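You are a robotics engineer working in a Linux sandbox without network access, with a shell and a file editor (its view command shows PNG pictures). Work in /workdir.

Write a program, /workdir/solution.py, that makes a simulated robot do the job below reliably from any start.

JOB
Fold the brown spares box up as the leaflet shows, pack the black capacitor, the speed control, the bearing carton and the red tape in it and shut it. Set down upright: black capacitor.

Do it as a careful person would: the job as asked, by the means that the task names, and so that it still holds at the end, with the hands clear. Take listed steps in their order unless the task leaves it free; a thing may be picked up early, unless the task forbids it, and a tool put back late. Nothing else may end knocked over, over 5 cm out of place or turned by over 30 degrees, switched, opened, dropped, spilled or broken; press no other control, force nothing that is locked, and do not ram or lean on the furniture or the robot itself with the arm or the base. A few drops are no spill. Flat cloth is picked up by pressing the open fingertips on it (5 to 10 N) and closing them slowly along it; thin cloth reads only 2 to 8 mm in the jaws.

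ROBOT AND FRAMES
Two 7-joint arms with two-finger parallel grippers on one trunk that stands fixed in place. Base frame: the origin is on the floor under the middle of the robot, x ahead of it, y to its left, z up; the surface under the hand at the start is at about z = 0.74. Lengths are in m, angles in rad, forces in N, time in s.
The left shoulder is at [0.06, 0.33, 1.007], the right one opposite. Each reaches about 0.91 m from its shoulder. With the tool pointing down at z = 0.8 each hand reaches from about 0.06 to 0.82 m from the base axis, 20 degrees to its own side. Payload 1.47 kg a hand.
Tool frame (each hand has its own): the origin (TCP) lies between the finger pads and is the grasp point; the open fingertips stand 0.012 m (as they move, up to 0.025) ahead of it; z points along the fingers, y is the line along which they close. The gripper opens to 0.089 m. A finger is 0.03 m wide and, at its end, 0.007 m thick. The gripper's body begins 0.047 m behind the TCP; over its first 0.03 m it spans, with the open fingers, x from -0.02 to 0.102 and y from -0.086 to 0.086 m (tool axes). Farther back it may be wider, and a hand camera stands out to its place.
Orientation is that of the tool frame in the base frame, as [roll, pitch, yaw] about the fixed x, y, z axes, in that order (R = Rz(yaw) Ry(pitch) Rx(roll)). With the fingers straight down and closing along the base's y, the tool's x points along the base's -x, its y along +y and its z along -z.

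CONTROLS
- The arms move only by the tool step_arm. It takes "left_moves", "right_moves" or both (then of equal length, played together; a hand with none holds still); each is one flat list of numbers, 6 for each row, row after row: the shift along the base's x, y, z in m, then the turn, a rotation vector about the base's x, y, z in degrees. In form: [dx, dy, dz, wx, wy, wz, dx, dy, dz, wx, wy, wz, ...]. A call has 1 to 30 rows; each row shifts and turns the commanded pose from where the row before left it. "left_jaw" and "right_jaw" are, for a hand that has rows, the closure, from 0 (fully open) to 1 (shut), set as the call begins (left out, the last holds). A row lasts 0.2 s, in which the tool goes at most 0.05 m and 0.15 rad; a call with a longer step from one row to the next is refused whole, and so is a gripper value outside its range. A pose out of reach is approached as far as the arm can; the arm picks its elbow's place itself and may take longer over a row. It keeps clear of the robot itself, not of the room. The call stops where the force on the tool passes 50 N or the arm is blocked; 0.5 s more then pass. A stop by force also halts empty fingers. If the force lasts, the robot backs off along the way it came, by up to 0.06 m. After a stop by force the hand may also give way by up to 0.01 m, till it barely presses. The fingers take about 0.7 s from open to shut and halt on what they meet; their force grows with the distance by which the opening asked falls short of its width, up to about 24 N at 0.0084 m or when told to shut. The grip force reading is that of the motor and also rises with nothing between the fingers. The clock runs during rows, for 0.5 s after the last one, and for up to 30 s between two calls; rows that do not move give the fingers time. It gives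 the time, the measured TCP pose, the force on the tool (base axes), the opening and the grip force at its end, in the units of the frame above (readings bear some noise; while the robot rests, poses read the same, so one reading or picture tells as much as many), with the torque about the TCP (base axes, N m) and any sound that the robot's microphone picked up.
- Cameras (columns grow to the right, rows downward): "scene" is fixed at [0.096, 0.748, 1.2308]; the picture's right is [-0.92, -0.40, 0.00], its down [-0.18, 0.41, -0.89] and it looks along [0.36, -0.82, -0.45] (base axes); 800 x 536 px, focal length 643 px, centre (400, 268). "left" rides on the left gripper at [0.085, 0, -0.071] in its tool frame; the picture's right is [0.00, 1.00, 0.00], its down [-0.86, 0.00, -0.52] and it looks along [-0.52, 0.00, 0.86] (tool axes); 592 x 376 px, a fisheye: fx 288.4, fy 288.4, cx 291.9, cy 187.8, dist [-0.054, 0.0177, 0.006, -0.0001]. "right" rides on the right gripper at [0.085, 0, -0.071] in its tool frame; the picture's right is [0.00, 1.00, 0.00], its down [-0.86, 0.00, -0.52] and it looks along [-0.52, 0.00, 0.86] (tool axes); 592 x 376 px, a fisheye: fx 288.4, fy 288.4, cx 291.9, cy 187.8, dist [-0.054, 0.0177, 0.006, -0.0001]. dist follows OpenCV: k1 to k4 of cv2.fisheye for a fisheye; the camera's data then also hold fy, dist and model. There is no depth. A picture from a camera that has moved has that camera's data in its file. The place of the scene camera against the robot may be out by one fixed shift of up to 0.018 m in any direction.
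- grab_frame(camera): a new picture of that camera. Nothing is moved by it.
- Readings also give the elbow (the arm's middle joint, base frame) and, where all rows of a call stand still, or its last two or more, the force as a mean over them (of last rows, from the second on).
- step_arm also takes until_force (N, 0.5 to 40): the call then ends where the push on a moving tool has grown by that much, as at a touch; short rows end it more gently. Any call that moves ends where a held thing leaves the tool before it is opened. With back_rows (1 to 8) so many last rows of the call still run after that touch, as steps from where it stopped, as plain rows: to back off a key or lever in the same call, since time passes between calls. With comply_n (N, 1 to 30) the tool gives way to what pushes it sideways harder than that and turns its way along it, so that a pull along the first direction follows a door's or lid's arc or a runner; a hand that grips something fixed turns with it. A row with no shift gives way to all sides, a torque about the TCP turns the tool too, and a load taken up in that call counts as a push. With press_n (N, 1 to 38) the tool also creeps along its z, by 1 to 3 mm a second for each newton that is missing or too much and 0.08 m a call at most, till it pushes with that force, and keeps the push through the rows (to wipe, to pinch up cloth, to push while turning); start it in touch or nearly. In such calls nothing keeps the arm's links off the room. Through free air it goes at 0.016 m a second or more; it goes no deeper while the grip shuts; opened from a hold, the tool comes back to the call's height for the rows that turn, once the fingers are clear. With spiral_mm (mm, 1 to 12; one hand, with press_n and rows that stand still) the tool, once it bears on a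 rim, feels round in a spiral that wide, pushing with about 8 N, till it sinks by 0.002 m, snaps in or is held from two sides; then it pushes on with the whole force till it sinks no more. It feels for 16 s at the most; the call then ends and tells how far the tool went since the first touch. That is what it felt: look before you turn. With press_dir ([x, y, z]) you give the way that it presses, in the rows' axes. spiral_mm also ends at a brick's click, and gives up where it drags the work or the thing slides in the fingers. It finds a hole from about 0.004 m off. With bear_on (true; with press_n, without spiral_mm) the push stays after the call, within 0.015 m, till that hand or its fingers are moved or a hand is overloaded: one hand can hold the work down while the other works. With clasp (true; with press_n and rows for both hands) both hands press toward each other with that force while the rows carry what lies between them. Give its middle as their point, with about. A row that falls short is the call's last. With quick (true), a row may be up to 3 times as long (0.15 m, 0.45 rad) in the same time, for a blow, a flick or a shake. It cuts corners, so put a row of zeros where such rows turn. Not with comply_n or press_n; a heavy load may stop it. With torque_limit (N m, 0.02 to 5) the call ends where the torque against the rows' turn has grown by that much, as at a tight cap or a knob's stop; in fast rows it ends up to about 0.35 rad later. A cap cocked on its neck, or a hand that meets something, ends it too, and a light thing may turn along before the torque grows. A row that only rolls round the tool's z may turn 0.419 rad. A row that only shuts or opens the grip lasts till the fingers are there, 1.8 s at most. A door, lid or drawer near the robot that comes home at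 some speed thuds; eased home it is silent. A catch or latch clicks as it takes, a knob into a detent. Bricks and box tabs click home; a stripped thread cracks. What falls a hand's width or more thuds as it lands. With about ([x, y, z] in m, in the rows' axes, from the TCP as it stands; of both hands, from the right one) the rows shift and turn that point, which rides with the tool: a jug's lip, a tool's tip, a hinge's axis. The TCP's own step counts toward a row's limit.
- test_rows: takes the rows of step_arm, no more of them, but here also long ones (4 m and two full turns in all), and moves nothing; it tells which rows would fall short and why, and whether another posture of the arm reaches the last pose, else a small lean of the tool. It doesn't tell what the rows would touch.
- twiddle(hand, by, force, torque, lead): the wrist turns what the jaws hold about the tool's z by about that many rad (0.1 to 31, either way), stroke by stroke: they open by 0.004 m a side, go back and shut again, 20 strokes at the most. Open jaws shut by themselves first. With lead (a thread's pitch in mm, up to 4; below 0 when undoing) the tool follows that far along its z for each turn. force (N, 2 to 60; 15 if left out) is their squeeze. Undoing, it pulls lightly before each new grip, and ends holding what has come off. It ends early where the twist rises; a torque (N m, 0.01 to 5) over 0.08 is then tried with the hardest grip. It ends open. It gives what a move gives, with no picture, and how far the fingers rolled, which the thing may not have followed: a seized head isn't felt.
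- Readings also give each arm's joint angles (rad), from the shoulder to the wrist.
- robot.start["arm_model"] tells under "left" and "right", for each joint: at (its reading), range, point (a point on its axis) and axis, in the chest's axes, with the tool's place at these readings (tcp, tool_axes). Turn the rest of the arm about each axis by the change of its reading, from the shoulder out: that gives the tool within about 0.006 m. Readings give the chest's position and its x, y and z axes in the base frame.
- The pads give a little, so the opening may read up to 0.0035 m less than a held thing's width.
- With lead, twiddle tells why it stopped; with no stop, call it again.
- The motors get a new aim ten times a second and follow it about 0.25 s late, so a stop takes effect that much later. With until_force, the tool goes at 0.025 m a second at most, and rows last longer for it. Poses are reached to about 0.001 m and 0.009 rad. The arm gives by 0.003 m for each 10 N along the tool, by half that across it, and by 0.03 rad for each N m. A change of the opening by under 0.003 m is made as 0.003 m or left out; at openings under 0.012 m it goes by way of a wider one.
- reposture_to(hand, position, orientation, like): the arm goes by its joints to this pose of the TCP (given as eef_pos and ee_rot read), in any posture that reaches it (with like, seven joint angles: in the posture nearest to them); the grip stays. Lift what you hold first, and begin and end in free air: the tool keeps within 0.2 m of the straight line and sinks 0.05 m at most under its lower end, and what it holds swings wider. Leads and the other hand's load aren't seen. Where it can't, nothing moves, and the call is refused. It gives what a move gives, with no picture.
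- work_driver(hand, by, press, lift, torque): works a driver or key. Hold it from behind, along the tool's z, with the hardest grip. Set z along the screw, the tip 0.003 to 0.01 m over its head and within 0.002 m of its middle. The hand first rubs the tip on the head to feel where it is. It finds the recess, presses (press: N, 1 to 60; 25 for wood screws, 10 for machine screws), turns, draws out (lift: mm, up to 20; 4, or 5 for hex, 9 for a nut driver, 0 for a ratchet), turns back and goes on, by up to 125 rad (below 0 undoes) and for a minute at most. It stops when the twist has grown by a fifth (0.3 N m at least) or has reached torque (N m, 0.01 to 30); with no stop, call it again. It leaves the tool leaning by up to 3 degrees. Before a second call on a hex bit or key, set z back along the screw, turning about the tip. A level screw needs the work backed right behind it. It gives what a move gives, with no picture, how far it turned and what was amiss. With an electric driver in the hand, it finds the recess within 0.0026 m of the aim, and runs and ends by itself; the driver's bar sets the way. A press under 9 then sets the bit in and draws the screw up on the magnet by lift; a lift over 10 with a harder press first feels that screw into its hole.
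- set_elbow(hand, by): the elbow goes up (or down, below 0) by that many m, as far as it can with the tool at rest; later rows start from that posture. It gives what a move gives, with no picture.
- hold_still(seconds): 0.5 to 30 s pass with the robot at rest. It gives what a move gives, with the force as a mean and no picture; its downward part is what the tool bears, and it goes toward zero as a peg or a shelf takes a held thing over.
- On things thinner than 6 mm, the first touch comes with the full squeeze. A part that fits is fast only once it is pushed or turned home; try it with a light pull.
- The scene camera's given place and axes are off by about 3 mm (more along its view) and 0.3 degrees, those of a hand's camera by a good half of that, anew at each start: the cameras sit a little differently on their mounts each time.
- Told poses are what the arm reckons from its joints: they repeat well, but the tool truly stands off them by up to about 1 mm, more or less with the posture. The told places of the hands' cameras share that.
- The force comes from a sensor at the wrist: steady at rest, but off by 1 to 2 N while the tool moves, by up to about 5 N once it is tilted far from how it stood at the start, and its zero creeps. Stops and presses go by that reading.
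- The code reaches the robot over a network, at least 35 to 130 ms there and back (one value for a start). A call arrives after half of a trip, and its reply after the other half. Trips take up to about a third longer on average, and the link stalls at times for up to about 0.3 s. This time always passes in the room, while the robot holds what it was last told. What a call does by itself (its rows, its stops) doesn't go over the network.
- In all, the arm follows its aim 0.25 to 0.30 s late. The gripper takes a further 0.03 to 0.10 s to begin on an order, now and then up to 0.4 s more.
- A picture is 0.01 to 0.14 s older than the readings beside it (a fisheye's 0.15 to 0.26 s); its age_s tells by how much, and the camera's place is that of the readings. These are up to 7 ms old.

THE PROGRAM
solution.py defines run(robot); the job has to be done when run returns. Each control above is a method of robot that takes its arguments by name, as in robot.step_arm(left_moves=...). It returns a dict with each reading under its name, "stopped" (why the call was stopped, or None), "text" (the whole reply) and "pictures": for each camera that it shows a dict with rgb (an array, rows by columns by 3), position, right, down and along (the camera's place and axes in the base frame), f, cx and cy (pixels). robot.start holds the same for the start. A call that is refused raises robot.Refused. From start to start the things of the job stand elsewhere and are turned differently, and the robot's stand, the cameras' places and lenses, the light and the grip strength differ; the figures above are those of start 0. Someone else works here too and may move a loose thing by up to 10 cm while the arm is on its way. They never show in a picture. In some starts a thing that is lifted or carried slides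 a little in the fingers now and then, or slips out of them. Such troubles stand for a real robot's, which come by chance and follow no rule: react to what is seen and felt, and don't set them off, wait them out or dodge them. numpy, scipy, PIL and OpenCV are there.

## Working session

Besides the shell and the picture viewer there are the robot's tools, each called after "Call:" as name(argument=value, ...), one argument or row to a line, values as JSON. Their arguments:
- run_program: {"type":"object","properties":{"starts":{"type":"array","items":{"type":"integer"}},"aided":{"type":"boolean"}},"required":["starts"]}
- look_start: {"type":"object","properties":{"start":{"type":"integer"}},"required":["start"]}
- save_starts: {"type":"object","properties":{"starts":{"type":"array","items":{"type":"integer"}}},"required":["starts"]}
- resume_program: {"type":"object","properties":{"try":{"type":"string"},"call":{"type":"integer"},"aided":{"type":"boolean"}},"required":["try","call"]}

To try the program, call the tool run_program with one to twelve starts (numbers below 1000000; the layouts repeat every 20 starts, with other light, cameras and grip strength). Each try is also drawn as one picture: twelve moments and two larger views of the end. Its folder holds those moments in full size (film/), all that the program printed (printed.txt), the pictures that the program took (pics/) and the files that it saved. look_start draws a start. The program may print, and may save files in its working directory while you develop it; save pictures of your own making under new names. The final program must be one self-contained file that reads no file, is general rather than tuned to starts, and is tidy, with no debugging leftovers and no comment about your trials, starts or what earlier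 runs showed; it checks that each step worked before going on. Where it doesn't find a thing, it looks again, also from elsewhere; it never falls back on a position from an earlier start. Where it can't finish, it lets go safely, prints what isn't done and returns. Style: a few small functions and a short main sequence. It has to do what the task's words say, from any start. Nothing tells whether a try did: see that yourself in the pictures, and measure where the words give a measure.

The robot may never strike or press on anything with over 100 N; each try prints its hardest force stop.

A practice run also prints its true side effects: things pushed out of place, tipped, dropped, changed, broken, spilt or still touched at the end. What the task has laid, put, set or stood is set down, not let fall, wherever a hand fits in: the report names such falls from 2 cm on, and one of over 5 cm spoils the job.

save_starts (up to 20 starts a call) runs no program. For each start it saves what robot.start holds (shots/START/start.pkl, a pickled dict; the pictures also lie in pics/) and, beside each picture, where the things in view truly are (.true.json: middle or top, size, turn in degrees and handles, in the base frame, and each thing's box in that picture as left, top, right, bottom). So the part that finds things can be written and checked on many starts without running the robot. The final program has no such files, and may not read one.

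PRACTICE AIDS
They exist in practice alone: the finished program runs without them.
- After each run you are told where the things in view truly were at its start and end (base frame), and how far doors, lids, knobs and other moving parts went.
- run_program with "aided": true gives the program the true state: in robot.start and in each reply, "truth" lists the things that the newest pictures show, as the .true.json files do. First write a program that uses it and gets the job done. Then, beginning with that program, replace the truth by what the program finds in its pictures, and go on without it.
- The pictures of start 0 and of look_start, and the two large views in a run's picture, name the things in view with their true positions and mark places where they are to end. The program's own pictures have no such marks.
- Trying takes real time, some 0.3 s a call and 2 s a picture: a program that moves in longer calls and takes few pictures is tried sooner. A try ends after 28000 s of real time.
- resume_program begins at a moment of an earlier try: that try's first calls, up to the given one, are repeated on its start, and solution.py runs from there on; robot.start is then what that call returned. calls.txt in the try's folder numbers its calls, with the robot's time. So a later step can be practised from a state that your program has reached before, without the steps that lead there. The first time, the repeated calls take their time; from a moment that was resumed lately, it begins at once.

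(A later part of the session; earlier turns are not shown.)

View /workdir/runs/078_start4909/film.png

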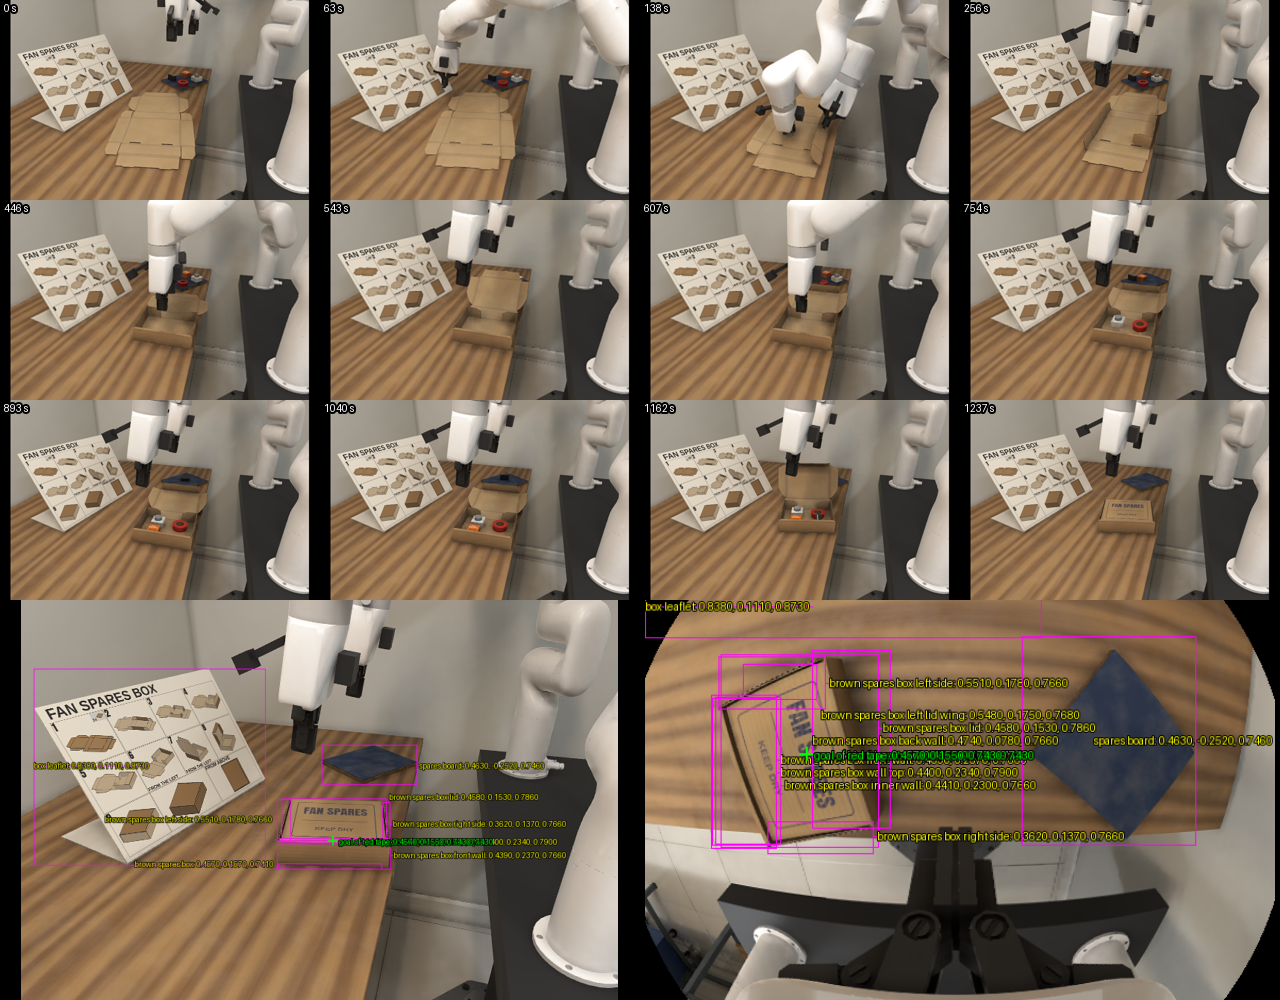

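View /workdir/v/inside_078.png

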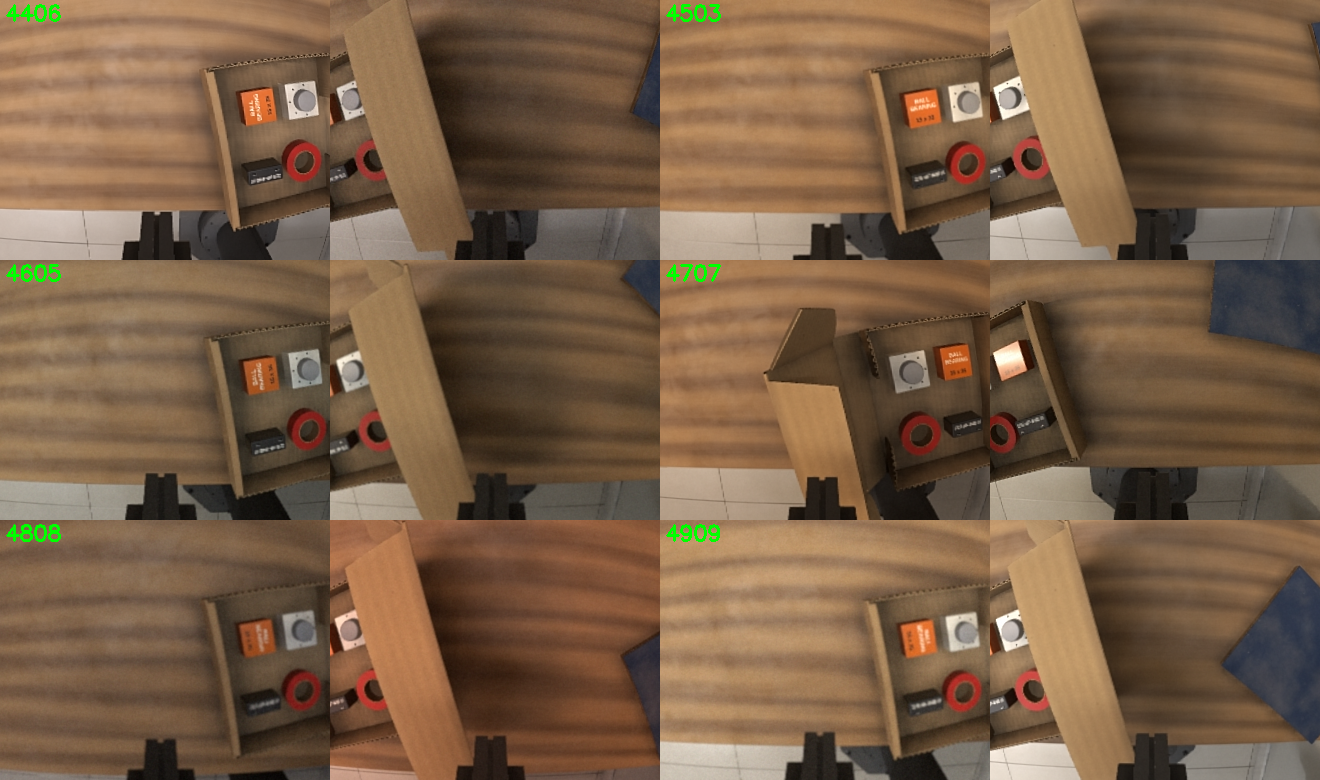

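```bash
cd /workdir && sed -n 520,960p solution.py
```

```text
            pixels, directions, weights = (part[trace[2] > 0] for part in trace)
            one, other = KDTree(pixels).query_pairs(6, output_type="ndarray").T
            apart = (pixels[one] - pixels[other]) @ (1, 1j) / np.exp(1j * directions[one])
            together = (np.abs(apart.imag) < 3) * (np.abs(np.sin(directions[one] - directions[other])) < 0.5) * (1 - np.abs(apart) / 6)
            crowd = weights + sum(np.bincount(a, together * weights[b], len(weights)) for a, b in ((one, other), (other, one)))
            weights = weights / np.maximum(crowd, 1)
            total += picture.read(picture.near_edges, pixels, directions) @ weights, weights.sum()
        return total

    def score(self, values):
        return self.tally(values) @ (1, -0.5)

    def share(self, values):
        seen, due = self.tally(values)
        return seen / (due + 5)

    def overlap(self, values, colour):
        """How well, from 0 to 1, the shape's silhouette agrees with the patch of this colour that lies there."""
        both, either = 0, 100
        for picture, (pixels, _, weights) in zip(self.pictures, self.traces(values)):
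            if weights.any():
                hull = cv2.convexHull(np.int32(pixels + 0.5))
                inside = cv2.fillConvexPoly(np.zeros(picture.clear.shape, np.uint8), hull, 1)
                patch = picture.colours[colour] & cv2.dilate(inside, np.ones((33, 33)))
                unseen = max(cv2.contourArea(hull) - (inside & picture.clear).sum(), 0)
                both, either = both + (patch & inside).sum(), either + (patch | inside & picture.clear).sum() + unseen / 2
        return both / either

    def slide(self, values, span, turns, step, colour=None):
        """The best of the shape's places within a span and at some turns, by its edges and its colour, if given."""
        shifts = np.mgrid[-span:span + 1:step, -span:span + 1:step, :1].reshape(3, -1).T
        pivot, scores = np.r_[values[:2], 0], np.zeros((len(turns), len(shifts)))
        for picture in self.pictures:
            maps, outline = picture.spread(step - 1), self.shape(values, picture.camera[0])
            points, tangents, weights = (part[outline[2] > 0][::1 + len(part) // 250] for part in outline)
            for k, turn in enumerate(turns):
                moved = (points - pivot) @ rot(Z, -turn) + pivot + shifts[:, None]
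                pixels, directions, counts = picture.trace(moved, tangents @ rot(Z, -turn), weights)
                within = 0.85 * pixels + 0.15 * pixels.mean(1, keepdims=True)
                tinted = picture.read(picture.colours[colour][None], within, 0) - 0.5 if colour else 0
                scores[k] += ((picture.read(maps, pixels, directions) - 0.4 + tinted) * counts).sum(1)
        k, shift = np.unravel_index(scores.argmax(), scores.shape)
        return np.r_[values[:3] + shifts[shift] + turns[k] * Z, values[3:]]

    def scan(self, values, index, choices):
        return max((np.r_[values[:index], choice, values[index + 1:]] for choice in choices), key=self.score)

    def refine(self, values, spreads):
        """Draw the outline onto the nearest edges. The spreads say how far each value may be out."""
        steps = np.diag(spreads)[spreads > 0]
        moved = np.zeros(len(steps))
        for span in (5, 4, 3, 2.5, 2.5):
            nudged = [self.traces(values + (moved + nudge) @ steps) for nudge in 0.01 * np.eye(len(steps))]
            slopes, misses = [np.eye(len(steps))], [-moved]
            for k, (pixels, directions, weights) in enumerate(self.traces(values + moved @ steps)):
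                normals, offsets = np.c_[-np.sin(directions), np.cos(directions)], np.linspace(-span, span, 21)
                probes = pixels[:, None] + offsets[:, None] * normals[:, None]
                found = Picture.read(self.pictures[k].edges, probes, directions[:, None])
                power = (found / (1.001 - found) * np.exp(-(offsets / span) ** 2)) ** 2 + 1e-9
                miss = (((np.rint(probes) - pixels[:, None]) * normals[:, None]).sum(2) * power).sum(1) / power.sum(1)
                trust = 0.5 * np.sqrt(weights / (1 + (2 * miss / span) ** 2)) * found.max(1) ** 2
                slope = np.array([((other[k][0] - pixels) * normals).sum(1) / 0.01 for other in nudged]).T
                slopes.append(slope * trust[:, None])
                misses.append(miss * trust)
            moved += np.linalg.lstsq(np.vstack(slopes), np.hstack(misses), rcond=None)[0]
        return values + moved @ steps


class MountFit(Fit):
    """Also fits how the three cameras sit on their mounts, as six more values for each."""

    def __init__(self, shape, pictures, mounts):
        super().__init__(shape, pictures)
        self.mounts = mounts

    def traces(self, values):
        self.mounts.flat = values[-18:]
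        return super().traces(values[:-18])


def along_outline(corners, spacing):
    """Points along a closed outline and the tangents there."""
    points, tangents = [], []
    for start, end in zip(corners, np.roll(corners, -1, axis=0)):
        count = int(np.linalg.norm(end - start) / spacing + 0.5)
        points += [start + (end - start) * (k + 0.5) / count for k in range(count)]
        tangents += [unit(end - start)] * count
    return np.array(points), np.array(tangents)


class BoxShape:
    """The box's edges. Its values are x, y, heading and the angle of each panel."""

    def __init__(self):
        outlines = [np.c_[outline, np.zeros(len(outline))] for *_, outline in PANELS.values()]
        self.bounds = np.array([(outline.min(0), outline.max(0)) for outline in outlines])
        parts = [along_outline(outline, 7) for outline in outlines]
        self.points, self.tangents = (np.vstack(column) for column in zip(*parts))
        self.owners = np.hstack([[k] * len(part[0]) for k, part in enumerate(parts)])
        normals = np.cross(self.tangents, Z)
        self.normals = normals * np.sign(np.vecdot(normals, self.points - self.bounds.mean(1)[self.owners]))[:, None]
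        self.creases = np.full(len(self.points), -1)
        for k, (parent, pivot, outward, _) in enumerate(PANELS.values()):
            within = ((self.points > self.bounds[k, 0] - 0.1) & (self.points < self.bounds[k, 1] + 0.1)).all(1)
            self.creases[within & (np.abs((self.points[:, :2] - pivot) @ outward) < 0.1) & bool(parent)] = k

    def __call__(self, values, eye):
        frame = Frame(*values[:3], mirrored=polar(values[2])[1] > 0)
        poses = {None: (frame.at(CARD / 2 * Z), frame.axes)}
        for (name, (parent, pivot, outward, _)), angle in zip(PANELS.items(), values[3:]):
            (origin, axes), pivot = poses[parent], np.r_[pivot, 0]
            turn = cv2.Rodrigues(np.radians(angle) * np.array([outward[1], -outward[0], 0]))[0]
            poses[name] = origin + axes @ (pivot - turn @ pivot), axes @ turn
        origins, axes = (np.array(column)[1:] for column in zip(*poses.values()))
        eyes = (eye - origins)[:, None] @ axes
        sights = eyes[self.owners, 0] - self.points
        rim_seen = np.where(self.creases < 0, np.tanh(np.vecdot(sights, self.normals) / 40), -1)
        outermost = self.points - np.outer(np.tanh(sights[:, 2] / 40) * rim_seen, CARD / 2 * Z)
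        points = origins[self.owners] + (axes[self.owners] @ outermost[..., None])[..., 0]
        tangents = (axes[self.owners] @ self.tangents[..., None])[..., 0]
        local = (points - origins[:, None]) @ axes
        behind = local[..., 2] * np.sign(eyes[..., 2]) < -1.5
        crossing = (local + (eyes - local) * local[..., 2:] / (local[..., 2:] - eyes[..., 2:] + 1e-9))[..., :2]
        hidden = (behind & ((crossing > self.bounds[:, :1, :2]) & (crossing < self.bounds[:, 1:, :2])).all(2)).any(0)
        weights = np.r_[np.clip(values[3:] / 60 - 0.3, 0, 0.4), 1][self.creases] * ~hidden
        return points, tangents, weights * np.linalg.norm(np.cross(tangents, unit(points - eye)), axis=1)


class BlockShape:
    """The edges of a block or a drum. Its values are x, y, heading and how high it stands over the table."""

    def __init__(self, size, drum=False):
        corners = np.array([polar(angle) for angle in range(0, 360, 10)] if drum else [(1, 1), (-1, 1), (-1, -1), (1, -1)])
        corners = np.c_[corners * size[:2] / 2, np.zeros(len(corners))]
        rim, runs = along_outline(corners, 5)
        posts = [(corner + z * Z, Z, corner * X, corner * Y) for corner in corners for z in np.arange(3, size[2], 5) if not drum]
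        top = [(point + size[2] * Z, run, Z, Z) for point, run in zip(rim, runs)]
        foot = [(point, run, np.cross(run, Z), -Z) for point, run in zip(rim, runs)]
        self.parts = np.swapaxes(top + foot + posts, 0, 1)

    def __call__(self, values, eye):
        points, tangents, *faces = self.parts @ rot(Z, -values[2])
        points = points + (*values[:2], TABLE + values[3])
        sights = unit(eye - points)
        return points, tangents, (np.vecdot(faces, sights) > 0).any(0) * np.linalg.norm(np.cross(tangents, sights), axis=1)


# ---------------------------------------------------------------- finding things

def snap(arms, *cameras):
    arms.wait(0.5)
    gaps = {"left": arms.left.opening, "right": arms.right.opening, "scene": 0}
    return [Picture(arms.robot.grab_frame(camera=name)["pictures"][name], arms.mounts[list(gaps).index(name)], gaps[name])
            for name in cameras]


def look(arms, x, y, roll=0):
    """Pictures of a place from both hands, and from the scene camera if the hands are not rolled."""
    arms.withdraw([arms.left, arms.right], x, y, roll)
    return snap(arms, "left", "right", *["scene"] * (roll == 0))


def colour_share(pictures, points, colour):
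    """In what share of the pictures that show them the points have this colour."""
    votes, views = np.sum([[picture.read(mask[None], picture.project(points), 0) for mask in (picture.colours[colour], picture.clear)]
                           for picture in pictures], axis=0)
    return votes / np.maximum(views, 1)


def find_edge(pictures):
    """The x at which the table begins, or None."""
    grid = np.mgrid[190:520, -400:500:5, TABLE:TABLE + 1].T[0]
    rise = np.correlate(colour_share(pictures, grid, "brown").mean(0), np.repeat([-1 / 12, 1 / 12], 12))
    return grid[0, rise.argmax() + 12, 0] if rise.max() > 0.15 else None


def shows_print(pictures, values, size):
    """Whether a block's top has light and dark marks on it."""
    top = Frame(*values[:3]).at(np.mgrid[-0.33:0.33:9j, -0.33:0.33:21j, 1:2].T[0] * (size[1], size[0], values[3] + size[2]))
    shades = [np.log(picture.read(picture.rgb[None, ..., 1], picture.project(top), 0) + 8) for picture in pictures
              if picture.read(picture.clear[None], picture.project(top), 0).all()]
    return bool(shades) and np.median([np.ptp(np.percentile(shade, (40, 92))) for shade in shades]) > 0.35


def find_thing(pictures, box, name, others=()):
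    """The thing whose outline fits best round a patch of its colour, or None."""
    colour, sizes = LOOKS[name]
    grid = np.mgrid[box.edge - 80:860:4, -580:540:4, :1].T[0]
    feet, radius = box.ground(grid) * (name != "board"), sum(sizes[0][:2]) // 4
    grid[..., 2] = TABLE + feet + 0.5 * sizes[0][2]
    coloured = colour_share(pictures, grid, colour) * ((grid[..., 0] > box.edge) | (feet > 0) | (name == "board"))
    near, around = (cv2.GaussianBlur(coloured, None, radius * share) for share in (0.17, 0.45))
    patches, found = near - 1.3 * around, [(1.3, None)]
    for other in others:
        patches[other.distance(grid) < 3] = 0
    for _ in range(3):
        peak = np.unravel_index(patches.argmax(), patches.shape)
        for size in sizes if patches[peak] > 0.1 else ():
            fit = Fit(BlockShape(size, drum=name == "red tape"), pictures)
            values, turns = np.r_[grid[peak][:2], 0, feet[peak]], range(-90, 90, 2 + 100 // radius)
            values = fit.slide(values, radius // 2 + 6, turns, 2 + radius // 40, colour)
            values = fit.refine(values, np.array([3, 3, 4, 4]))
            thing = Thing(name, values, size, shows_print(pictures, values, size))
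            likely = 0.2 * (feet[peak] > 0 or name == "board") + 0.06 * thing.standing * (1 + thing.lettered)
            found.append((fit.share(values) + fit.overlap(values, colour) + likely, thing))
        patches[np.linalg.norm(grid - grid[peak], axis=2) < 2 * radius] = 0
    return max(found, key=lambda candidate: candidate[0])[1]


def still_there(pictures, thing):
    """Whether the patch of the thing's colour lies where the thing was seen, rather than beside that or elsewhere."""
    fit = Fit(BlockShape(thing.size, drum=thing.name == "red tape"), pictures)
    here, *beside = (fit.overlap([*thing.frame.origin[:2] + 12 * shift, thing.frame.yaw, thing.foot], LOOKS[thing.name][0])
                     for shift in (0, U, -U, V, -V))
    return here > max(0.8 * max(beside), 0.3)


def find_spares(pictures, box):
    """The spares that the pictures show, by name. The gaudy ones are sought first, as glare can pass for white."""
    things = {}
    for name in LOOKS:
        if name in SPARES and (thing := find_thing(pictures, box, name, things.values())):
            things[name] = thing
    return things


def look_for_spare(arms, box, name):
    """Go over the table with the right hand till two pictures in a row show the spare; gives all spares seen."""
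    things, pictures = find_spares(box.pictures, box), []
    for offset in ((0, 110), (0, 0), (90, 60), (90, 170), (-90, 170), (-90, 60)):
        x, y = things.get(name, box.board).frame.origin[:2] + offset
        if y > 120:
            y = min(y - 2 * offset[1], 130 - offset[1])
        arms.right.fly(Frame(0.4 * x + 320, max(y, -360), -90).tool([0, 0, 190], -V, ((x - 430) / 10, 0)), gap=0)
        arms.right.straighten(arms.right.aim)
        pictures = pictures[-1:] + snap(arms, "right")
        if len(pictures) == 2 and name in (seen := find_spares(pictures, box)):
            return things | seen
    raise Trouble(f"the {name} is not to be found")


def fit_box(fit, place, angles, loose=(), wide=False):
    """The box's values near a guess. The loose creases may stand at any angle; the sides stop the back wall."""
    spreads = np.r_[4, 4, 2, [8 if name in loose else 4 * (angles[name] != 0) for name in PANELS]]
    values = np.r_[place, list(angles.values())]
    if wide:
        values = fit.slide(values, 200, range(-48, 49, 3), 8)
    values = fit.refine(fit.slide(values, 36, range(-12, 13, 2), 4), spreads)
    for name in loose:
        values = fit.scan(values, 3 + list(PANELS).index(name), range(0, 91 if name == "back" else 131, 3))
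    return fit.refine(values, spreads)


def look_at_box(arms, box, expect):
    """Measure the box anew, from more sides if need be, and tell whether its creases stand as expected."""
    guesses = [box.angles | {name: np.mean(span) for name, span in expect.items()}] + [box.angles] * bool(expect)
    box.pictures, seen = [], True
    for roll in (0, 60, -60):
        box.pictures += look(arms, *box.place[:2], roll)
        fit = Fit(BoxShape(), box.pictures)
        values = max((fit_box(fit, box.place, angles, expect, wide=not seen) for angles in guesses), key=fit.score)
        if seen := fit.share(values) > 0.62:
            box.place = values[:3]
            box.angles = box.angles | {name: angle for name, angle in zip(PANELS, values[3:]) if name in expect}
            if (good := all(low <= box.angles[name] <= high for name, (low, high) in expect.items())) or roll:
                return good
    raise Trouble("the box is not to be found")


def shift_camera(picture, values):
    """Shift a camera on its mount to about where it sees the box as these values have it."""
    fit, axes, found = Fit(BoxShape(), [picture]), picture.camera[1], []
    for height in range(-24, 25, 6):
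        picture.mount[:3] = height * Z @ axes
        picture.mount[:3] -= (fit.slide(values, 30, [0], 3) - values)[:3] @ axes
        found.append((fit.score(values), *picture.mount[:3]))
    picture.mount[:3] = max(found)[1:]


def calibrate(arms, box):
    """Find how the cameras sit on their mounts, from views of the flat blank with the hands rolled both ways."""
    left, right, scene = look(arms, *box.place[:2])
    values = fit_box(Fit(BoxShape(), [left, right]), box.place, box.angles)
    shift_camera(scene, values)
    rolled = look(arms, *box.place[:2], 75) + look(arms, *box.place[:2], -75)
    spreads = np.r_[4, 4, 2, np.zeros(len(PANELS)), [1.2, 1.2, 2, 0.15, 0.15, 0.15] * 2, 10, 10, 10, 0.4, 0.4, 0.4]
    fit = MountFit(BoxShape(), [left, right, scene] + rolled, arms.mounts)
    values = fit.refine(np.r_[values[:3], np.zeros(len(PANELS)), arms.mounts.flat], spreads)
    box.place, arms.mounts.flat = values[:3], values[-18:]


def survey(arms):
    """Find the flat blank, the table's edge and the board."""
    for hand in (arms.left, arms.right):
        hand.straighten(hand.view(500, 110))
    pictures = look(arms, 560, -60)[1:2]
    for x, y in ((500, 110), (560, 250), (500, -110), (470, 250)):
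        pictures += look(arms, x, y)[:2]
        fit = Fit(BoxShape(), pictures)
        values = max((fit_box(fit, (500, 230, yaw), dict.fromkeys(PANELS, 0), wide=True) for yaw in (-90, 90)), key=fit.score)
        box = Box(arms, values[:3], find_edge(pictures))
        box.board = box.edge and find_thing(pictures, box, "board")
        if fit.share(values) > 0.62 and box.board:
            calibrate(arms, box)
            look_at_box(arms, box, {})
            return box
    raise Trouble("the blank, the board or the table's edge is not to be found")


# ---------------------------------------------------------------- folding the tray

def push(arms, pose, way, turn=0):
    """Set a left finger on the table beside the blank and push with it."""
    hand, (point, axes) = arms.left, pose
    arms.withdraw([arms.right], 550, -40)
    hand.reach(lifted(pose, 9))
    hand.feel(lifted(pose, -8), newtons=3)
    point[2] = hand.pose[0][2] + 0.2
    hand.go((point, axes), (point + rot(Z, turn / 2) @ way, rot(Z, turn) @ axes), step=6)
    hand.go((hand.aim[0] - 3 * unit(way) + 6 * Z, hand.aim[1]))


def push_to_edge(arms, box):
    """One push on the blank's far edge, where it both squares the blank and brings it to the table's edge."""
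    frame = box.frame
    distance = lambda spot: np.linalg.norm(frame.at([*spot, 0])[:2] - arms.left.shoulder)
    missing, askew = box.wanted_overhang - box.overhang, frame.axes[0, 1]

    def outcome(spot, travel):
        turn = travel * (spot[1] - BALANCE) / (DRAG ** 2 + (spot[1] - BALANCE) ** 2)
        return turn, (missing - travel + turn * (spot[1] - 25 * box.lid_side)) ** 2 + (110 * (askew - turn)) ** 2

    spots = [(-92, -160), (-80, 303)] + [(-143, u) for u in range(-100, 101, 10)] + [(-131.5, u) for u in (195, 220, 245)]
    pushes = [(spot, travel) for spot in spots if distance(spot) < 780 for travel in range(3, 330, 3)]
    if not pushes:
        raise Trouble("the blank is out of reach")
    (v, u), travel = min(pushes, key=lambda choice: outcome(*choice)[1])
    travel, lean = min(travel, 85), np.clip((distance((v, u)) - 630) / 6, 8, 25)
    turn = -box.lid_side * np.degrees(outcome((v, u), travel)[0])
    push(arms, frame.tool([v - 7, u, 0], box.lid_side * U, (lean, 0), face=6 * V), (travel + 7) * frame.axes[:, 0], turn)


def push_aside(arms, box):
    """Push the blank along the table's edge, away from the left shoulder, but not as far as the board."""
    frame = box.rightward
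    left_end, right_end = sorted(np.multiply((-183, 323), box.lid_side))
    room = frame.at([(-90, right_end, 0), (90, right_end, 0)])[:, 1].min() - box.board.corners[:, 1].max() - 15
    travel = min(1.6 * (WRIST_ROOM + 15 - wrist_room(frame)), room)
    v = np.clip(-300 * frame.axes[0, 1], -55, 55)
    push(arms, frame.tool([v, left_end - 9, 0], -V, (0, 8), face=6 * U), -(travel + 9) * Y)


def wrist_room(frame, lean=26):
    """How far the right wrist keeps from the left shoulder while a finger is under the near side."""
    point, axes = frame.tool([156, 22 + lean, 0], -U, (27, lean))
    return np.linalg.norm((point - 270 * axes[:, 2])[:2] - SHOULDERS["left"])


def dodge(frame):
    """How far the right hand has to lean to the right to keep its wrist off the left shoulder."""
    least = int(np.clip(12 + frame.origin @ (-0.13, 0.25, 0), 0, 24))
    return next((lean for lean in range(least, 26) if wrist_room(frame, lean) > WRIST_ROOM), 26)


def under_near_side(frame, v, z, lean=27):
    return frame.tool([v, 22 + dodge(frame), z], -U, (lean, dodge(frame)), face=-6 * V)


def get_under_near_side(hand, frame):
    hand.reach(under_near_side(frame, 151, 18))
    if hand.feel(under_near_side(frame, 151, -16), newtons=6):
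        raise Trouble("no room under the near side")


def crease_far_side(arms, box):
    """Hold the far side flat and swing the rest of the blank up, so that its edge stands off the table."""
    frame, hand = box.rightward, arms.right
    arms.left.hold_down(frame.tool([-122, 15, 6], -V, (-5, -27)), 22)
    get_under_near_side(hand, frame)
    arc = [under_near_side(frame, *(240 * polar(angle) + (-112, -17))) for angle in np.linspace(0, 47, 7)]
    hand.go(*arc, step=15)
    arms.wait(6)
    hand.go(*arc[::-1], under_near_side(frame, 151, -16), step=25)
    hand.fly(under_near_side(frame, 156, 40))


def fold_near_side(arms, box):
    """Fold the side well past upright and keep it there a while, as the card springs back."""
    frame, hand = box.rightward, arms.right
    hold_floor(arms, arms.left, frame, 2 + dodge(frame))
    get_under_near_side(hand, frame)
    path = [(139, -15), (130, -2), (122, 9), (112, 18), (100, 27), (90, 33, 25), (78, 30, 20), (70, 22, 20), (67, 17, 20)]
    hand.go(*[under_near_side(frame, *point) for point in path], step=6)
    arms.wait(10)
    hand.go(under_near_side(frame, 85, 40, 20), under_near_side(frame, 120, 55, 20), step=15)


def pinch_near_side(hand, frame):
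    """Take the near side between the fingers; gives the grip's pose in any frame."""
    grip = lambda frame: frame.tool([96.5, 0, 25], -U, (0, 20))
    hand.reach(grip(frame), gap=40)
    hand.pinch(1, 6, "near side")
    return grip


def move_to_work_place(arms, box):
    """Slide the blank wholly onto the table, clear of the board and within reach of both hands."""
    grip = pinch_near_side(arms.right, box.rightward)
    box.place = np.array(box.work_place)
    arms.right.go(grip(box.rightward), step=12)
    arms.right.jaws(40)


def hold_floor(arms, hand, frame, u=5):
    if hand is arms.right:
        hand.hold_down(frame.tool([50, 25, 9], V, (19, 14)), 22)
    else:
        hand.hold_down(frame.tool([-35, u, 5], -V, (0, -27)), 22)


def fold_far_side(arms, box):
    frame, hand = box.rightward, arms.left
    behind = lambda v, z: frame.tool([v - 15, 0, z + 2.5], -V, (0, -25))
    hold_floor(arms, arms.right, frame)
    hand.reach(behind(-150, 4))
    path = [(-91.5 - 47 * polar(angle)[0], 47 * polar(angle)[1] - 14) for angle in (23, 35, 50, 70, 90)]
    hand.go(*[behind(*point) for point in path + [(-78, 30), (-70, 22), (-66, 15)]], step=5)
    arms.wait(10)
    hand.go(behind(-85, 40), behind(-115, 55), step=15)


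def fold_ear(arms, box, side, end):
    """Sweep an ear inward with the back of one finger, then squeeze it flat against its side."""
    frame, end = box.rightward, end * box.lid_side
    hand, helper = (arms.right, arms.left) if side == end == 1 else (arms.left, arms.right)
    first, last = (10, 10) if hand is arms.right else (-5, -22) if end > 0 else (-22, -22)
    jaws = lambda v, u, z, lean=first, gap=60: frame.tool([side * v, end * u, z], -U, (0, lean), gap)
    hold_floor(arms, helper, frame)
    hand.reach(jaws(162, 137, 16), gap=60)
    hand.go(jaws(136, 138, 16), jaws(114, 132, 16), jaws(97, 115, 19), jaws(91, 92, 24),
            jaws(92, 74, 23, (first + last) / 2), jaws(97, 61, 20, last), step=12, squeezing=True)
```

```bash
cd /workdir && sed -n 960,1330p solution.py
```

```text
            jaws(92, 74, 23, (first + last) / 2), jaws(97, 61, 20, last), step=12, squeezing=True)
    hand.go(jaws(97, 59, 20, last, 8), gap=8, step=0.6, squeezing=True)
    hand.go(jaws(61, 59, 20, last), gap=76, step=9, squeezing=True)
    hand.go(jaws(61, 64, 68, last), step=15, squeezing=True)


def crease_front(arms, box):
    """Lift the tray by its near side so that a finger fits under the front panels, and swing them up."""
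    frame, hand, helper = box.frame, box.front_hand, box.lid_hand
    finger = lambda out, z: frame.tool([55, -81.5 - out, z], -V, (0, -45), face=6 * U)
    arc = [finger(*86 * polar(angle)) for angle in (7.5, 15, 30, 45, 60, 75, 88)]
    grip = pinch_near_side(helper, frame)(frame)
    hand.reach(finger(122, 12))
    helper.go(lifted(grip, 40))
    if hand.feel(arc[0]):
        raise Trouble("the tray has not come up")
    hand.go(arc[1])
    helper.feel(lifted(grip, -10), newtons=8)
    hand.go(*arc[2:], step=8)
    hand.go(*arc[:1:-1], finger(120, 35), step=20)
    helper.jaws(40)


def at_front(box, u, z, lean=0, gap=0, face=0):
    """A pose of the front hand over the box's middle line, its wrist leaning away from the lid."""
    ease = box.ease * max(1 - lean / 25, 0)
    return box.frame.tool([0, u, z + 12 * polar(ease)[1]], -V, (ease, -lean), gap, face * U)


def crease_wall_top(arms, box):
    """Stand the front panels up against the ears and bend the outer ones over, then let all spring back."""
    hand, finger = box.front_hand, lambda u, z, lean: at_front(box, u, z, lean, face=6)
    hand.reach(finger(-201, 30, 41))
    hand.go(*[finger(*((86 + angle / 10) * polar(180 - angle) + (-81.5, 0)), 45 - angle / 5) for angle in range(20, 91, 14)])
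    hand.go(*[finger(*((45 - angle / 9) * polar(90 - angle) + (-81.5, 50)), 27 - angle / 3) for angle in range(15, 76, 15)],
            finger(-48, 42, 0), step=7)
    arms.wait(4)
    hand.go(finger(-52, 66, 10), finger(-75, 78, 30), finger(-130, 72, 45), step=15)


def roll_front(arms, box):
    """Raise the front wall, roll its inner wall over the ears and squeeze the tabs into the slots."""
    frame, hand = box.frame, box.front_hand
    finger = lambda u, z, lean: at_front(box, u, z, lean, 40, 26)
    jaws = lambda u, z, lean=0: at_front(box, u, z, lean)
    box.lid_hand.hold_down(frame.tool([0, 40, 7], -V, (-10, 28)), 20)
    if box.angles["top"] + box.angles["inner"] < 45:
        crease_wall_top(arms, box)
    hand.reach(finger(-135, 66, 45), gap=40)
    hand.go(finger(-85, 72, 42), finger(-55, 72, 36), squeezing=True)
    hand.go(finger(-48, 60, 25), finger(-46, 48, 15), finger(-43, 38, 8), finger(-40, 25, 0), step=5, squeezing=True)
    hand.go(jaws(-72, 22), gap=24, step=8, squeezing=True)
    hand.go(jaws(-72, 7), step=4, squeezing=True)
    hand.go(jaws(-77, 7), jaws(-82, 7), gap=0, step=2, squeezing=True)
    for _ in range(6):
        if hand.opening > 10.5:
            hand.go(jaws(-83, 10, 5), jaws(-78, 6), jaws(-83, 6, -2), step=2, turn=0.03, squeezing=True)
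    wall = frame.of(hand.pose[0])[1] + 2
    hand.go(jaws(wall, 8), gap=30, step=2, squeezing=True)
    hand.fly(jaws(wall, 62))
    hand.jaws(0)
    hand.feel(jaws(wall, 38), newtons=18)


# ---------------------------------------------------------------- folding the lid

def pinch_front(box):
    """Take the front wall between the fingers; gives the grip's pose in any frame."""
    ease = box.ease
    grip = lambda frame: frame.tool([0, -78, 24], -V, (ease, 0), 9)
    box.front_hand.reach(grip(box.frame), gap=40)
    box.front_hand.pinch(6, 13, "front wall")
    return grip


def move_to_middle(arms, box):
    """Slide the tray to where both hands reach its sides, but keep room to the board."""
    grip = pinch_front(box)
    box.place = np.array(box.middle_place)
    box.front_hand.go(grip(box.frame), turn=0.05)
    box.front_hand.jaws(40)


def behind_lid(frame, u, z, lean=45):
    return frame.tool([0, u, z], -V, (0, lean), face=-6 * U)


def raise_back(arms, box, angle):
    """Tip the tray forward to get a finger under the lid's end, and swing the back wall up by it."""
    frame, hand = box.frame, box.lid_hand
    length = 201 + 40 * max(polar(box.angles["flap"])[0], 0)
    grip = lifted(pinch_front(box)(frame), -3)
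    arc = [behind_lid(frame, *((length - 17) * polar(a) + (83, 1))) for a in np.linspace(20, angle, 7)]
    hand.reach(behind_lid(frame, length + 100, 50), over=130)
    box.front_hand.go(*[frame.swung(grip, (0, -82.6, 0), U, pitch) for pitch in (5, 11, 17)])
    hand.go(behind_lid(frame, length + 55, 50), step=15)
    arms.go({box.front_hand: [frame.swung(grip, (0, -82.6, 0), U, 8), grip], hand: arc[:2]})
    hand.go(*arc[2:], step=20)
    arms.wait(3)
    hand.go(*arc[::-1], behind_lid(frame, length + 105, 60), step=25)
    hand.fly(behind_lid(frame, length + 105, 220, 20))
    box.front_hand.go(lifted(grip, 3))
    box.front_hand.jaws(40)


def along_lid(frame, v, u, slant=0):
    """Fingers that lie in the plane of the flat lid and point toward the tray."""
    z, x = -frame.axes[:, :2] @ polar(90 - slant), -frame.axes[:, :2] @ polar(-slant)
    return frame.at([v, u, CARD / 2]), np.c_[x, np.cross(z, x), z]


def fold_wing(arms, box, side):
    """Turn a wing in, but not so far that it loses its spring: that is what keeps the lid shut."""
    frame, hand = box.frame, box.lid_hand

    def wing(angle, out=0, up=0):
        point, axes = frame.swung(along_lid(frame, side * 116, 247, 6 * (side > 0)), (side * 91.8, 0, CARD / 2), side * V, angle)
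        return frame.swung((point + frame.axes @ [side * out, up / 6, up], axes), BACK_CREASE, U, box.angles["back"])

    bent = box.angles["near wing" if side > 0 else "far wing"]
    pinch_front(box)
    hand.fly(wing(bent, 42, 100), wing(bent, 42), gap=60)
    hand.go(wing(bent), step=15)
    hand.pinch(1, 6, "wing")
    hand.go(*map(wing, np.linspace(bent, 76, 4)), step=15)
    hand.go(wing(55, 4), wing(40, 10, 45), wing(20, -30, 95), gap=60, step=25, squeezing=True)
    box.front_hand.jaws(40)


def fold_flap(arms, box):
    """Turn the flap in while laying the lid back on the table, then press it flat on the lid."""
    frame, hand, back = box.frame, box.lid_hand, box.angles["back"]
    flap = lambda u, angle, back: frame.swung(
        frame.swung(along_lid(frame, 0, u), (0, 282.6, CARD / 2), U, angle), BACK_CREASE, U, back)
    pad = lambda u, z: frame.tool([0, 282.6 + u, z], -V, gap=54, face=27 * U)
    bent = box.angles["flap"]
    pinch_front(box)
    hand.fly(lifted(flap(345, bent, back), 50), flap(345, bent, back), gap=60)
    hand.go(flap(300, bent, back), step=20)
    hand.pinch(1, 6, "flap")
    hand.go(*[flap(300, bent + (95 - bent) * share, back * (1 - share)) for share in np.linspace(0.2, 1, 5)], step=15)
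    hand.go(pad(0, 19), gap=54, step=14, squeezing=True)
    hand.go(pad(-8, 24), pad(-16, 24), pad(-25, 17), pad(-29, 8), pad(-30, 2), step=7, squeezing=True)
    arms.wait(1)
    hand.go(pad(-22, 30), pad(-5, 55), pad(10, 90), step=15, squeezing=True)
    box.front_hand.jaws(40)


# ---------------------------------------------------------------- shutting

def crease_lid(arms, box):
    """Swing the lid half shut and let it back, after which it stands up by itself."""
    frame, hand = box.frame, box.lid_hand
    box.front_hand.hold_down(frame.tool([0, -84, 52], -U, (0, -15)), 15)
    arc = [behind_lid(frame, *(184 * polar(angle) + (83, 1))) for angle in (4.3, 18, 30, 45, 60, 75, 90)]
    arc += [behind_lid(frame, *on_lid(90, angle, 136, -1.5), 30) for angle in (15, 30, 40, 50)]
    hand.reach(behind_lid(frame, 298, 14), over=140)
    hand.go(*arc, step=20)
    arms.wait(8)
    hand.go(*arc[:2:-1], step=25)
    hand.fly(behind_lid(frame, 230, 240, 20))


def tuck_wings(arms, box):
    """Press both wings in from the sides and lower the lid by them till they are between the walls."""
    frame, back, lid = box.frame, box.angles["back"], box.angles["lid"]
    hands = {arms.right: 1, arms.left: -1}

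    def beside(side, z):
        return frame.tool([side * 165, 130 * side * box.lid_side, z], side * V, (8, 0))

    def clasp(*points, step):
        arms.go({hand: [frame.tool([side * (v + 15), *spot], side * V, (side * spread, lean)) for v, spot, spread, lean in points]
                 for hand, side in hands.items()}, step=step)

    start = on_lid(back, lid, 90, 6)
    for hand, side in hands.items():
        point, axes = beside(side, 200)
        hand.fly((hand.aim[0], axes), (point, axes), gap=0)
    clasp((140, start, -4, -15), step=40)
    clasp(*[(91 + 40 * polar(angle)[0], on_lid(back, lid, 90, 40 * polar(angle)[1] - 18), 2, -15) for angle in (35, 50, 70, 88)],
          (87, on_lid(back, lid, 90, 22), 8, -15), step=6)
    lowered = []
    for total in np.linspace(back + lid, 160, 9):
        upright = np.interp(total, [back + lid, 125], [back, 89])
        lowered.append((87, on_lid(upright, total - upright, 90, 22), 8, np.interp(total, [80, 160], [-15, -5])))
    clasp(*lowered, step=10)
    clasp((112, lowered[-1][1], 4, -5), step=6)
    arms.go({hand: [beside(side, 80)] for hand, side in hands.items()}, step=40)


def press_lid_shut(arms, box):
    """One finger guides the flap in behind the front wall while the other presses the lid home."""
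    frame, hand = box.frame, box.lid_hand
    guide = lambda u: frame.tool([0, u - 14, 57], -U, (0, -22))
    top = lambda lid: frame.tool([0, *on_lid(90, lid, 108, -3.5)], -V, (0, 20))
    box.front_hand.reach(guide(-110), over=150)
    hand.reach(top(min(box.angles["back"] + box.angles["lid"] - 100, 75)), over=170)
    for u in (-66, -61, -56, -51):
        box.front_hand.go(guide(u))
        hand.feel(top(70), top(80), newtons=10)
        if hand.pose[0][2] < top(78)[0][2]:
            break
    else:
        raise Trouble("the flap catches")
    box.front_hand.go(guide(-120), step=25)
    hand.feel(top(96), newtons=9)
    arms.wait(10)
    hand.go(top(80))


# ---------------------------------------------------------------- packing

def choose_grip(hand, thing, obstacles):
    """The heading for the hand's camera that leaves the fingers most room and is easy on the wrist."""
    way = thing.frame.origin[:2] - hand.shoulder
    easiest, slack = (np.interp(np.linalg.norm(way), [620, 720], span) for span in ([35, 0], [30, 5]))

    def merit(yaw):
        width, turn = thing.width(yaw), abs(wrap(yaw - heading(way) - easiest))
        fingers = [(s * (width / 2 + v), u, 0) for s in (-1, 1) for v in (4, 13, 22) for u in (-25, -5, 15)]
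        room = np.min([other.distance(Frame(*thing.frame.origin[:2], yaw).at(fingers)) for other in obstacles], axis=0)
        return np.minimum(room, 10).sum() / 3 - turn / slack - 99 * (turn > 92) - width / 3

    return max(thing.frame.yaw + np.arange(0, 360, 15 if thing.name == "red tape" else 90), key=merit)


def gripping(point, yaw, tilt, width):
    """The pose in which the fingers, leaning back by the tilt, hold a spare whose foot is at the point."""
    return Frame(*point[:2], yaw).tool([0, 3 - tilt / 10, point[2] - TABLE + 3 + abs(15 * polar(tilt)[1])], U, (0, -tilt), width)


def carry(arms, box, thing, yaw, tilt, goal, clear):
    """Pick a spare up, carry it with its foot so far clear of the table and set it down at the goal."""
    hand, width = arms.right, thing.width(yaw)
    grip, place = gripping(thing.frame.at(thing.foot * Z), yaw, tilt, width), gripping(*goal, width)
    hand.fly(lifted(grip, 65), gap=width + 22)
    if not still_there(snap(arms, "right"), thing):
        raise Trouble(f"the {thing.name} is no longer where it was")
    hand.go(lifted(grip, 42), step=15)
    hand.feel(grip, newtons=6)
    if hand.pose[0][2] > grip[0][2] + 8:
        raise Trouble(f"no room for the fingers beside the {thing.name}")
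    hand.pinch(width - 4.5, width + 3, thing.name)
    above = lifted(place, clear + TABLE - goal[0][2])
    hand.go(lifted(grip, clear - thing.foot), above, lifted(place, 22), step=28)
    hand.feel(lifted(place, -9), newtons=3)
    if hand.opening < width - 8:
        raise Trouble(f"the {thing.name} has slipped out")
    hand.jaws(width + 14)
    hand.fly(above)


def roll_over(arms, box, thing, yaw, tilt):
    """Lay a toppled spare on the middle of the board or, if it lies there, give it a quarter turn."""
    spot = box.board.frame.at(12 * Z)
    across = heading(spot[:2] - arms.right.shoulder) - 85
    askew = wrap(thing.frame.yaw + 90 - across, 180)
    if abs(askew) < 15 and np.linalg.norm(thing.frame.origin - spot) < 40:
        carry(arms, box, thing, across + askew, 46, (spot, across, -29), 45)
    else:
        carry(arms, box, thing, yaw, tilt, (spot, across + 120 + wrap(yaw - askew - across - 120, 180), tilt), box.clear)


def pack(arms, box, name):
    """Take a spare from wherever it is to its place in the tray; a toppled capacitor is stood up first."""
    spot = box.frame.at([*SPARES[name], CARD])
    tilt = np.clip((np.linalg.norm(spot[:2] - arms.right.shoulder) - 672) / 3.5, 8, 27)
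    box.set_down.discard(name)
    arms.withdraw([arms.left], 480, box.place[1] + 130)
    others = look_for_spare(arms, box, name)
    thing = others.pop(name)
    yaw = choose_grip(arms.right, thing, [*others.values(), *box.walls])
    if name == "black capacitor" and not (thing.standing and thing.lettered):
        roll_over(arms, box, thing, yaw, tilt)
    else:
        carry(arms, box, thing, yaw, tilt, (spot, box.rightward.yaw + 180, tilt), box.clear)
        box.set_down.add(name)


def packed(box):
    """The spares that have been set down in the tray and are seen on its floor, the capacitor upright."""
    return {name for name, thing in find_spares([picture for picture in box.pictures if picture.in_hand], box).items()
            if name in box.set_down and thing.foot < 16 and (np.abs(box.frame.of(thing.frame.origin)) < (85, 65, 1)).all()
            and (thing.standing or name != "black capacitor")}


# ---------------------------------------------------------------- the job

def perform(arms, box, step, *arguments, first=None, expect={}, done=lambda: True, tries=4):
    """Do a step, look whether the creases now stand within the expected angles, and else try again."""
    for _ in range(tries):
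        if first:
            first(arms, box)
        try:
            step(arms, box, *arguments)
        except Trouble as trouble:
            print(f"{step.__name__}: {trouble}")
            arms.let_go()
        if look_at_box(arms, box, expect) and done():
            return
    raise Trouble(f"could not {step.__name__.replace('_', ' ')}")


def bring_to_edge(arms, box):
    at_edge = lambda: box.overhang > 0.5 * box.wanted_overhang + 7
    roomy = lambda: wrist_room(box.rightward) > WRIST_ROOM
    for step, done in [(push_to_edge, at_edge), (push_aside, roomy)] * 2:
        if not done():
            perform(arms, box, step, done=done, tries=8)


def prop_lid(arms, box):
    if box.angles["back"] < 6.5:
        perform(arms, box, raise_back, 45, expect={"back": (6.5, 22)})


def lower_lid(arms, box):
    if box.angles["back"] + box.angles["lid"] < 130:
        wings = {side + " wing": (45, 130) for side in SIDES}
        perform(arms, box, tuck_wings, expect={"back": (72, 96), "lid": (48, 84)} | wings)


def fold_box(arms, box):
    perform(arms, box, crease_far_side, first=bring_to_edge, expect={"far": (9, 30)})
    perform(arms, box, fold_near_side, first=bring_to_edge, expect={"near": (68, 100)})
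    perform(arms, box, move_to_work_place, done=lambda: box.is_at(box.work_place))
    perform(arms, box, fold_far_side, expect={"far": (68, 100)})
    for end in ENDS:
        for side in SIDES:
            perform(arms, box, fold_ear, SIDES[side], ENDS[end], expect={f"{side} {end} ear": (78, 112)})
    perform(arms, box, crease_front, expect={"front": (25, 55)}, tries=8)
    perform(arms, box, roll_front, expect={"front": (80, 100), "top": (60, 110), "inner": (70, 120)}, done=lambda: arms.clicks > 1)
    if box.lid_side < 0:
        perform(arms, box, move_to_middle, done=lambda: box.is_at(box.middle_place))
    perform(arms, box, raise_back, 88, expect={"back": (24, 42)})
    for side in SIDES:
        perform(arms, box, fold_wing, SIDES[side], expect={side + " wing": (18, 58)})
    perform(arms, box, fold_flap, expect={"back": (-10, 20), "flap": (80, 110)})
    prop_lid(arms, box)


def pack_box(arms, box):
    for name in [*SPARES] * 2:
        if name not in packed(box):
            perform(arms, box, pack, name, expect={"back": (-5, 25)}, done=lambda: name in packed(box), tries=14)
    if len(packed(box)) < len(SPARES):
        raise Trouble("not all the spares are in the box")


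def shut_box(arms, box):
    perform(arms, box, crease_lid, first=prop_lid, expect={"back": (32, 65), "lid": (10, 42)})
    if box.lid_side > 0:
        perform(arms, box, move_to_middle, done=lambda: box.is_at(box.middle_place))
    perform(arms, box, press_lid_shut, first=lower_lid, expect={"back": (78, 102), "lid": (80, 104)},
            done=lambda: box.angles["back"] + box.angles["lid"] > 177)


def run(robot):
    arms, stages = Arms(robot), {"folded": fold_box, "packed": pack_box, "shut": shut_box}
    try:
        box = survey(arms)
        for name in list(stages):
            stages[name](arms, box)
            del stages[name]
    except (Trouble, robot.Refused) as trouble:
        print(f"Stopped: {trouble}. The box is not {' or '.join(stages)}.")
        arms.let_go()
```

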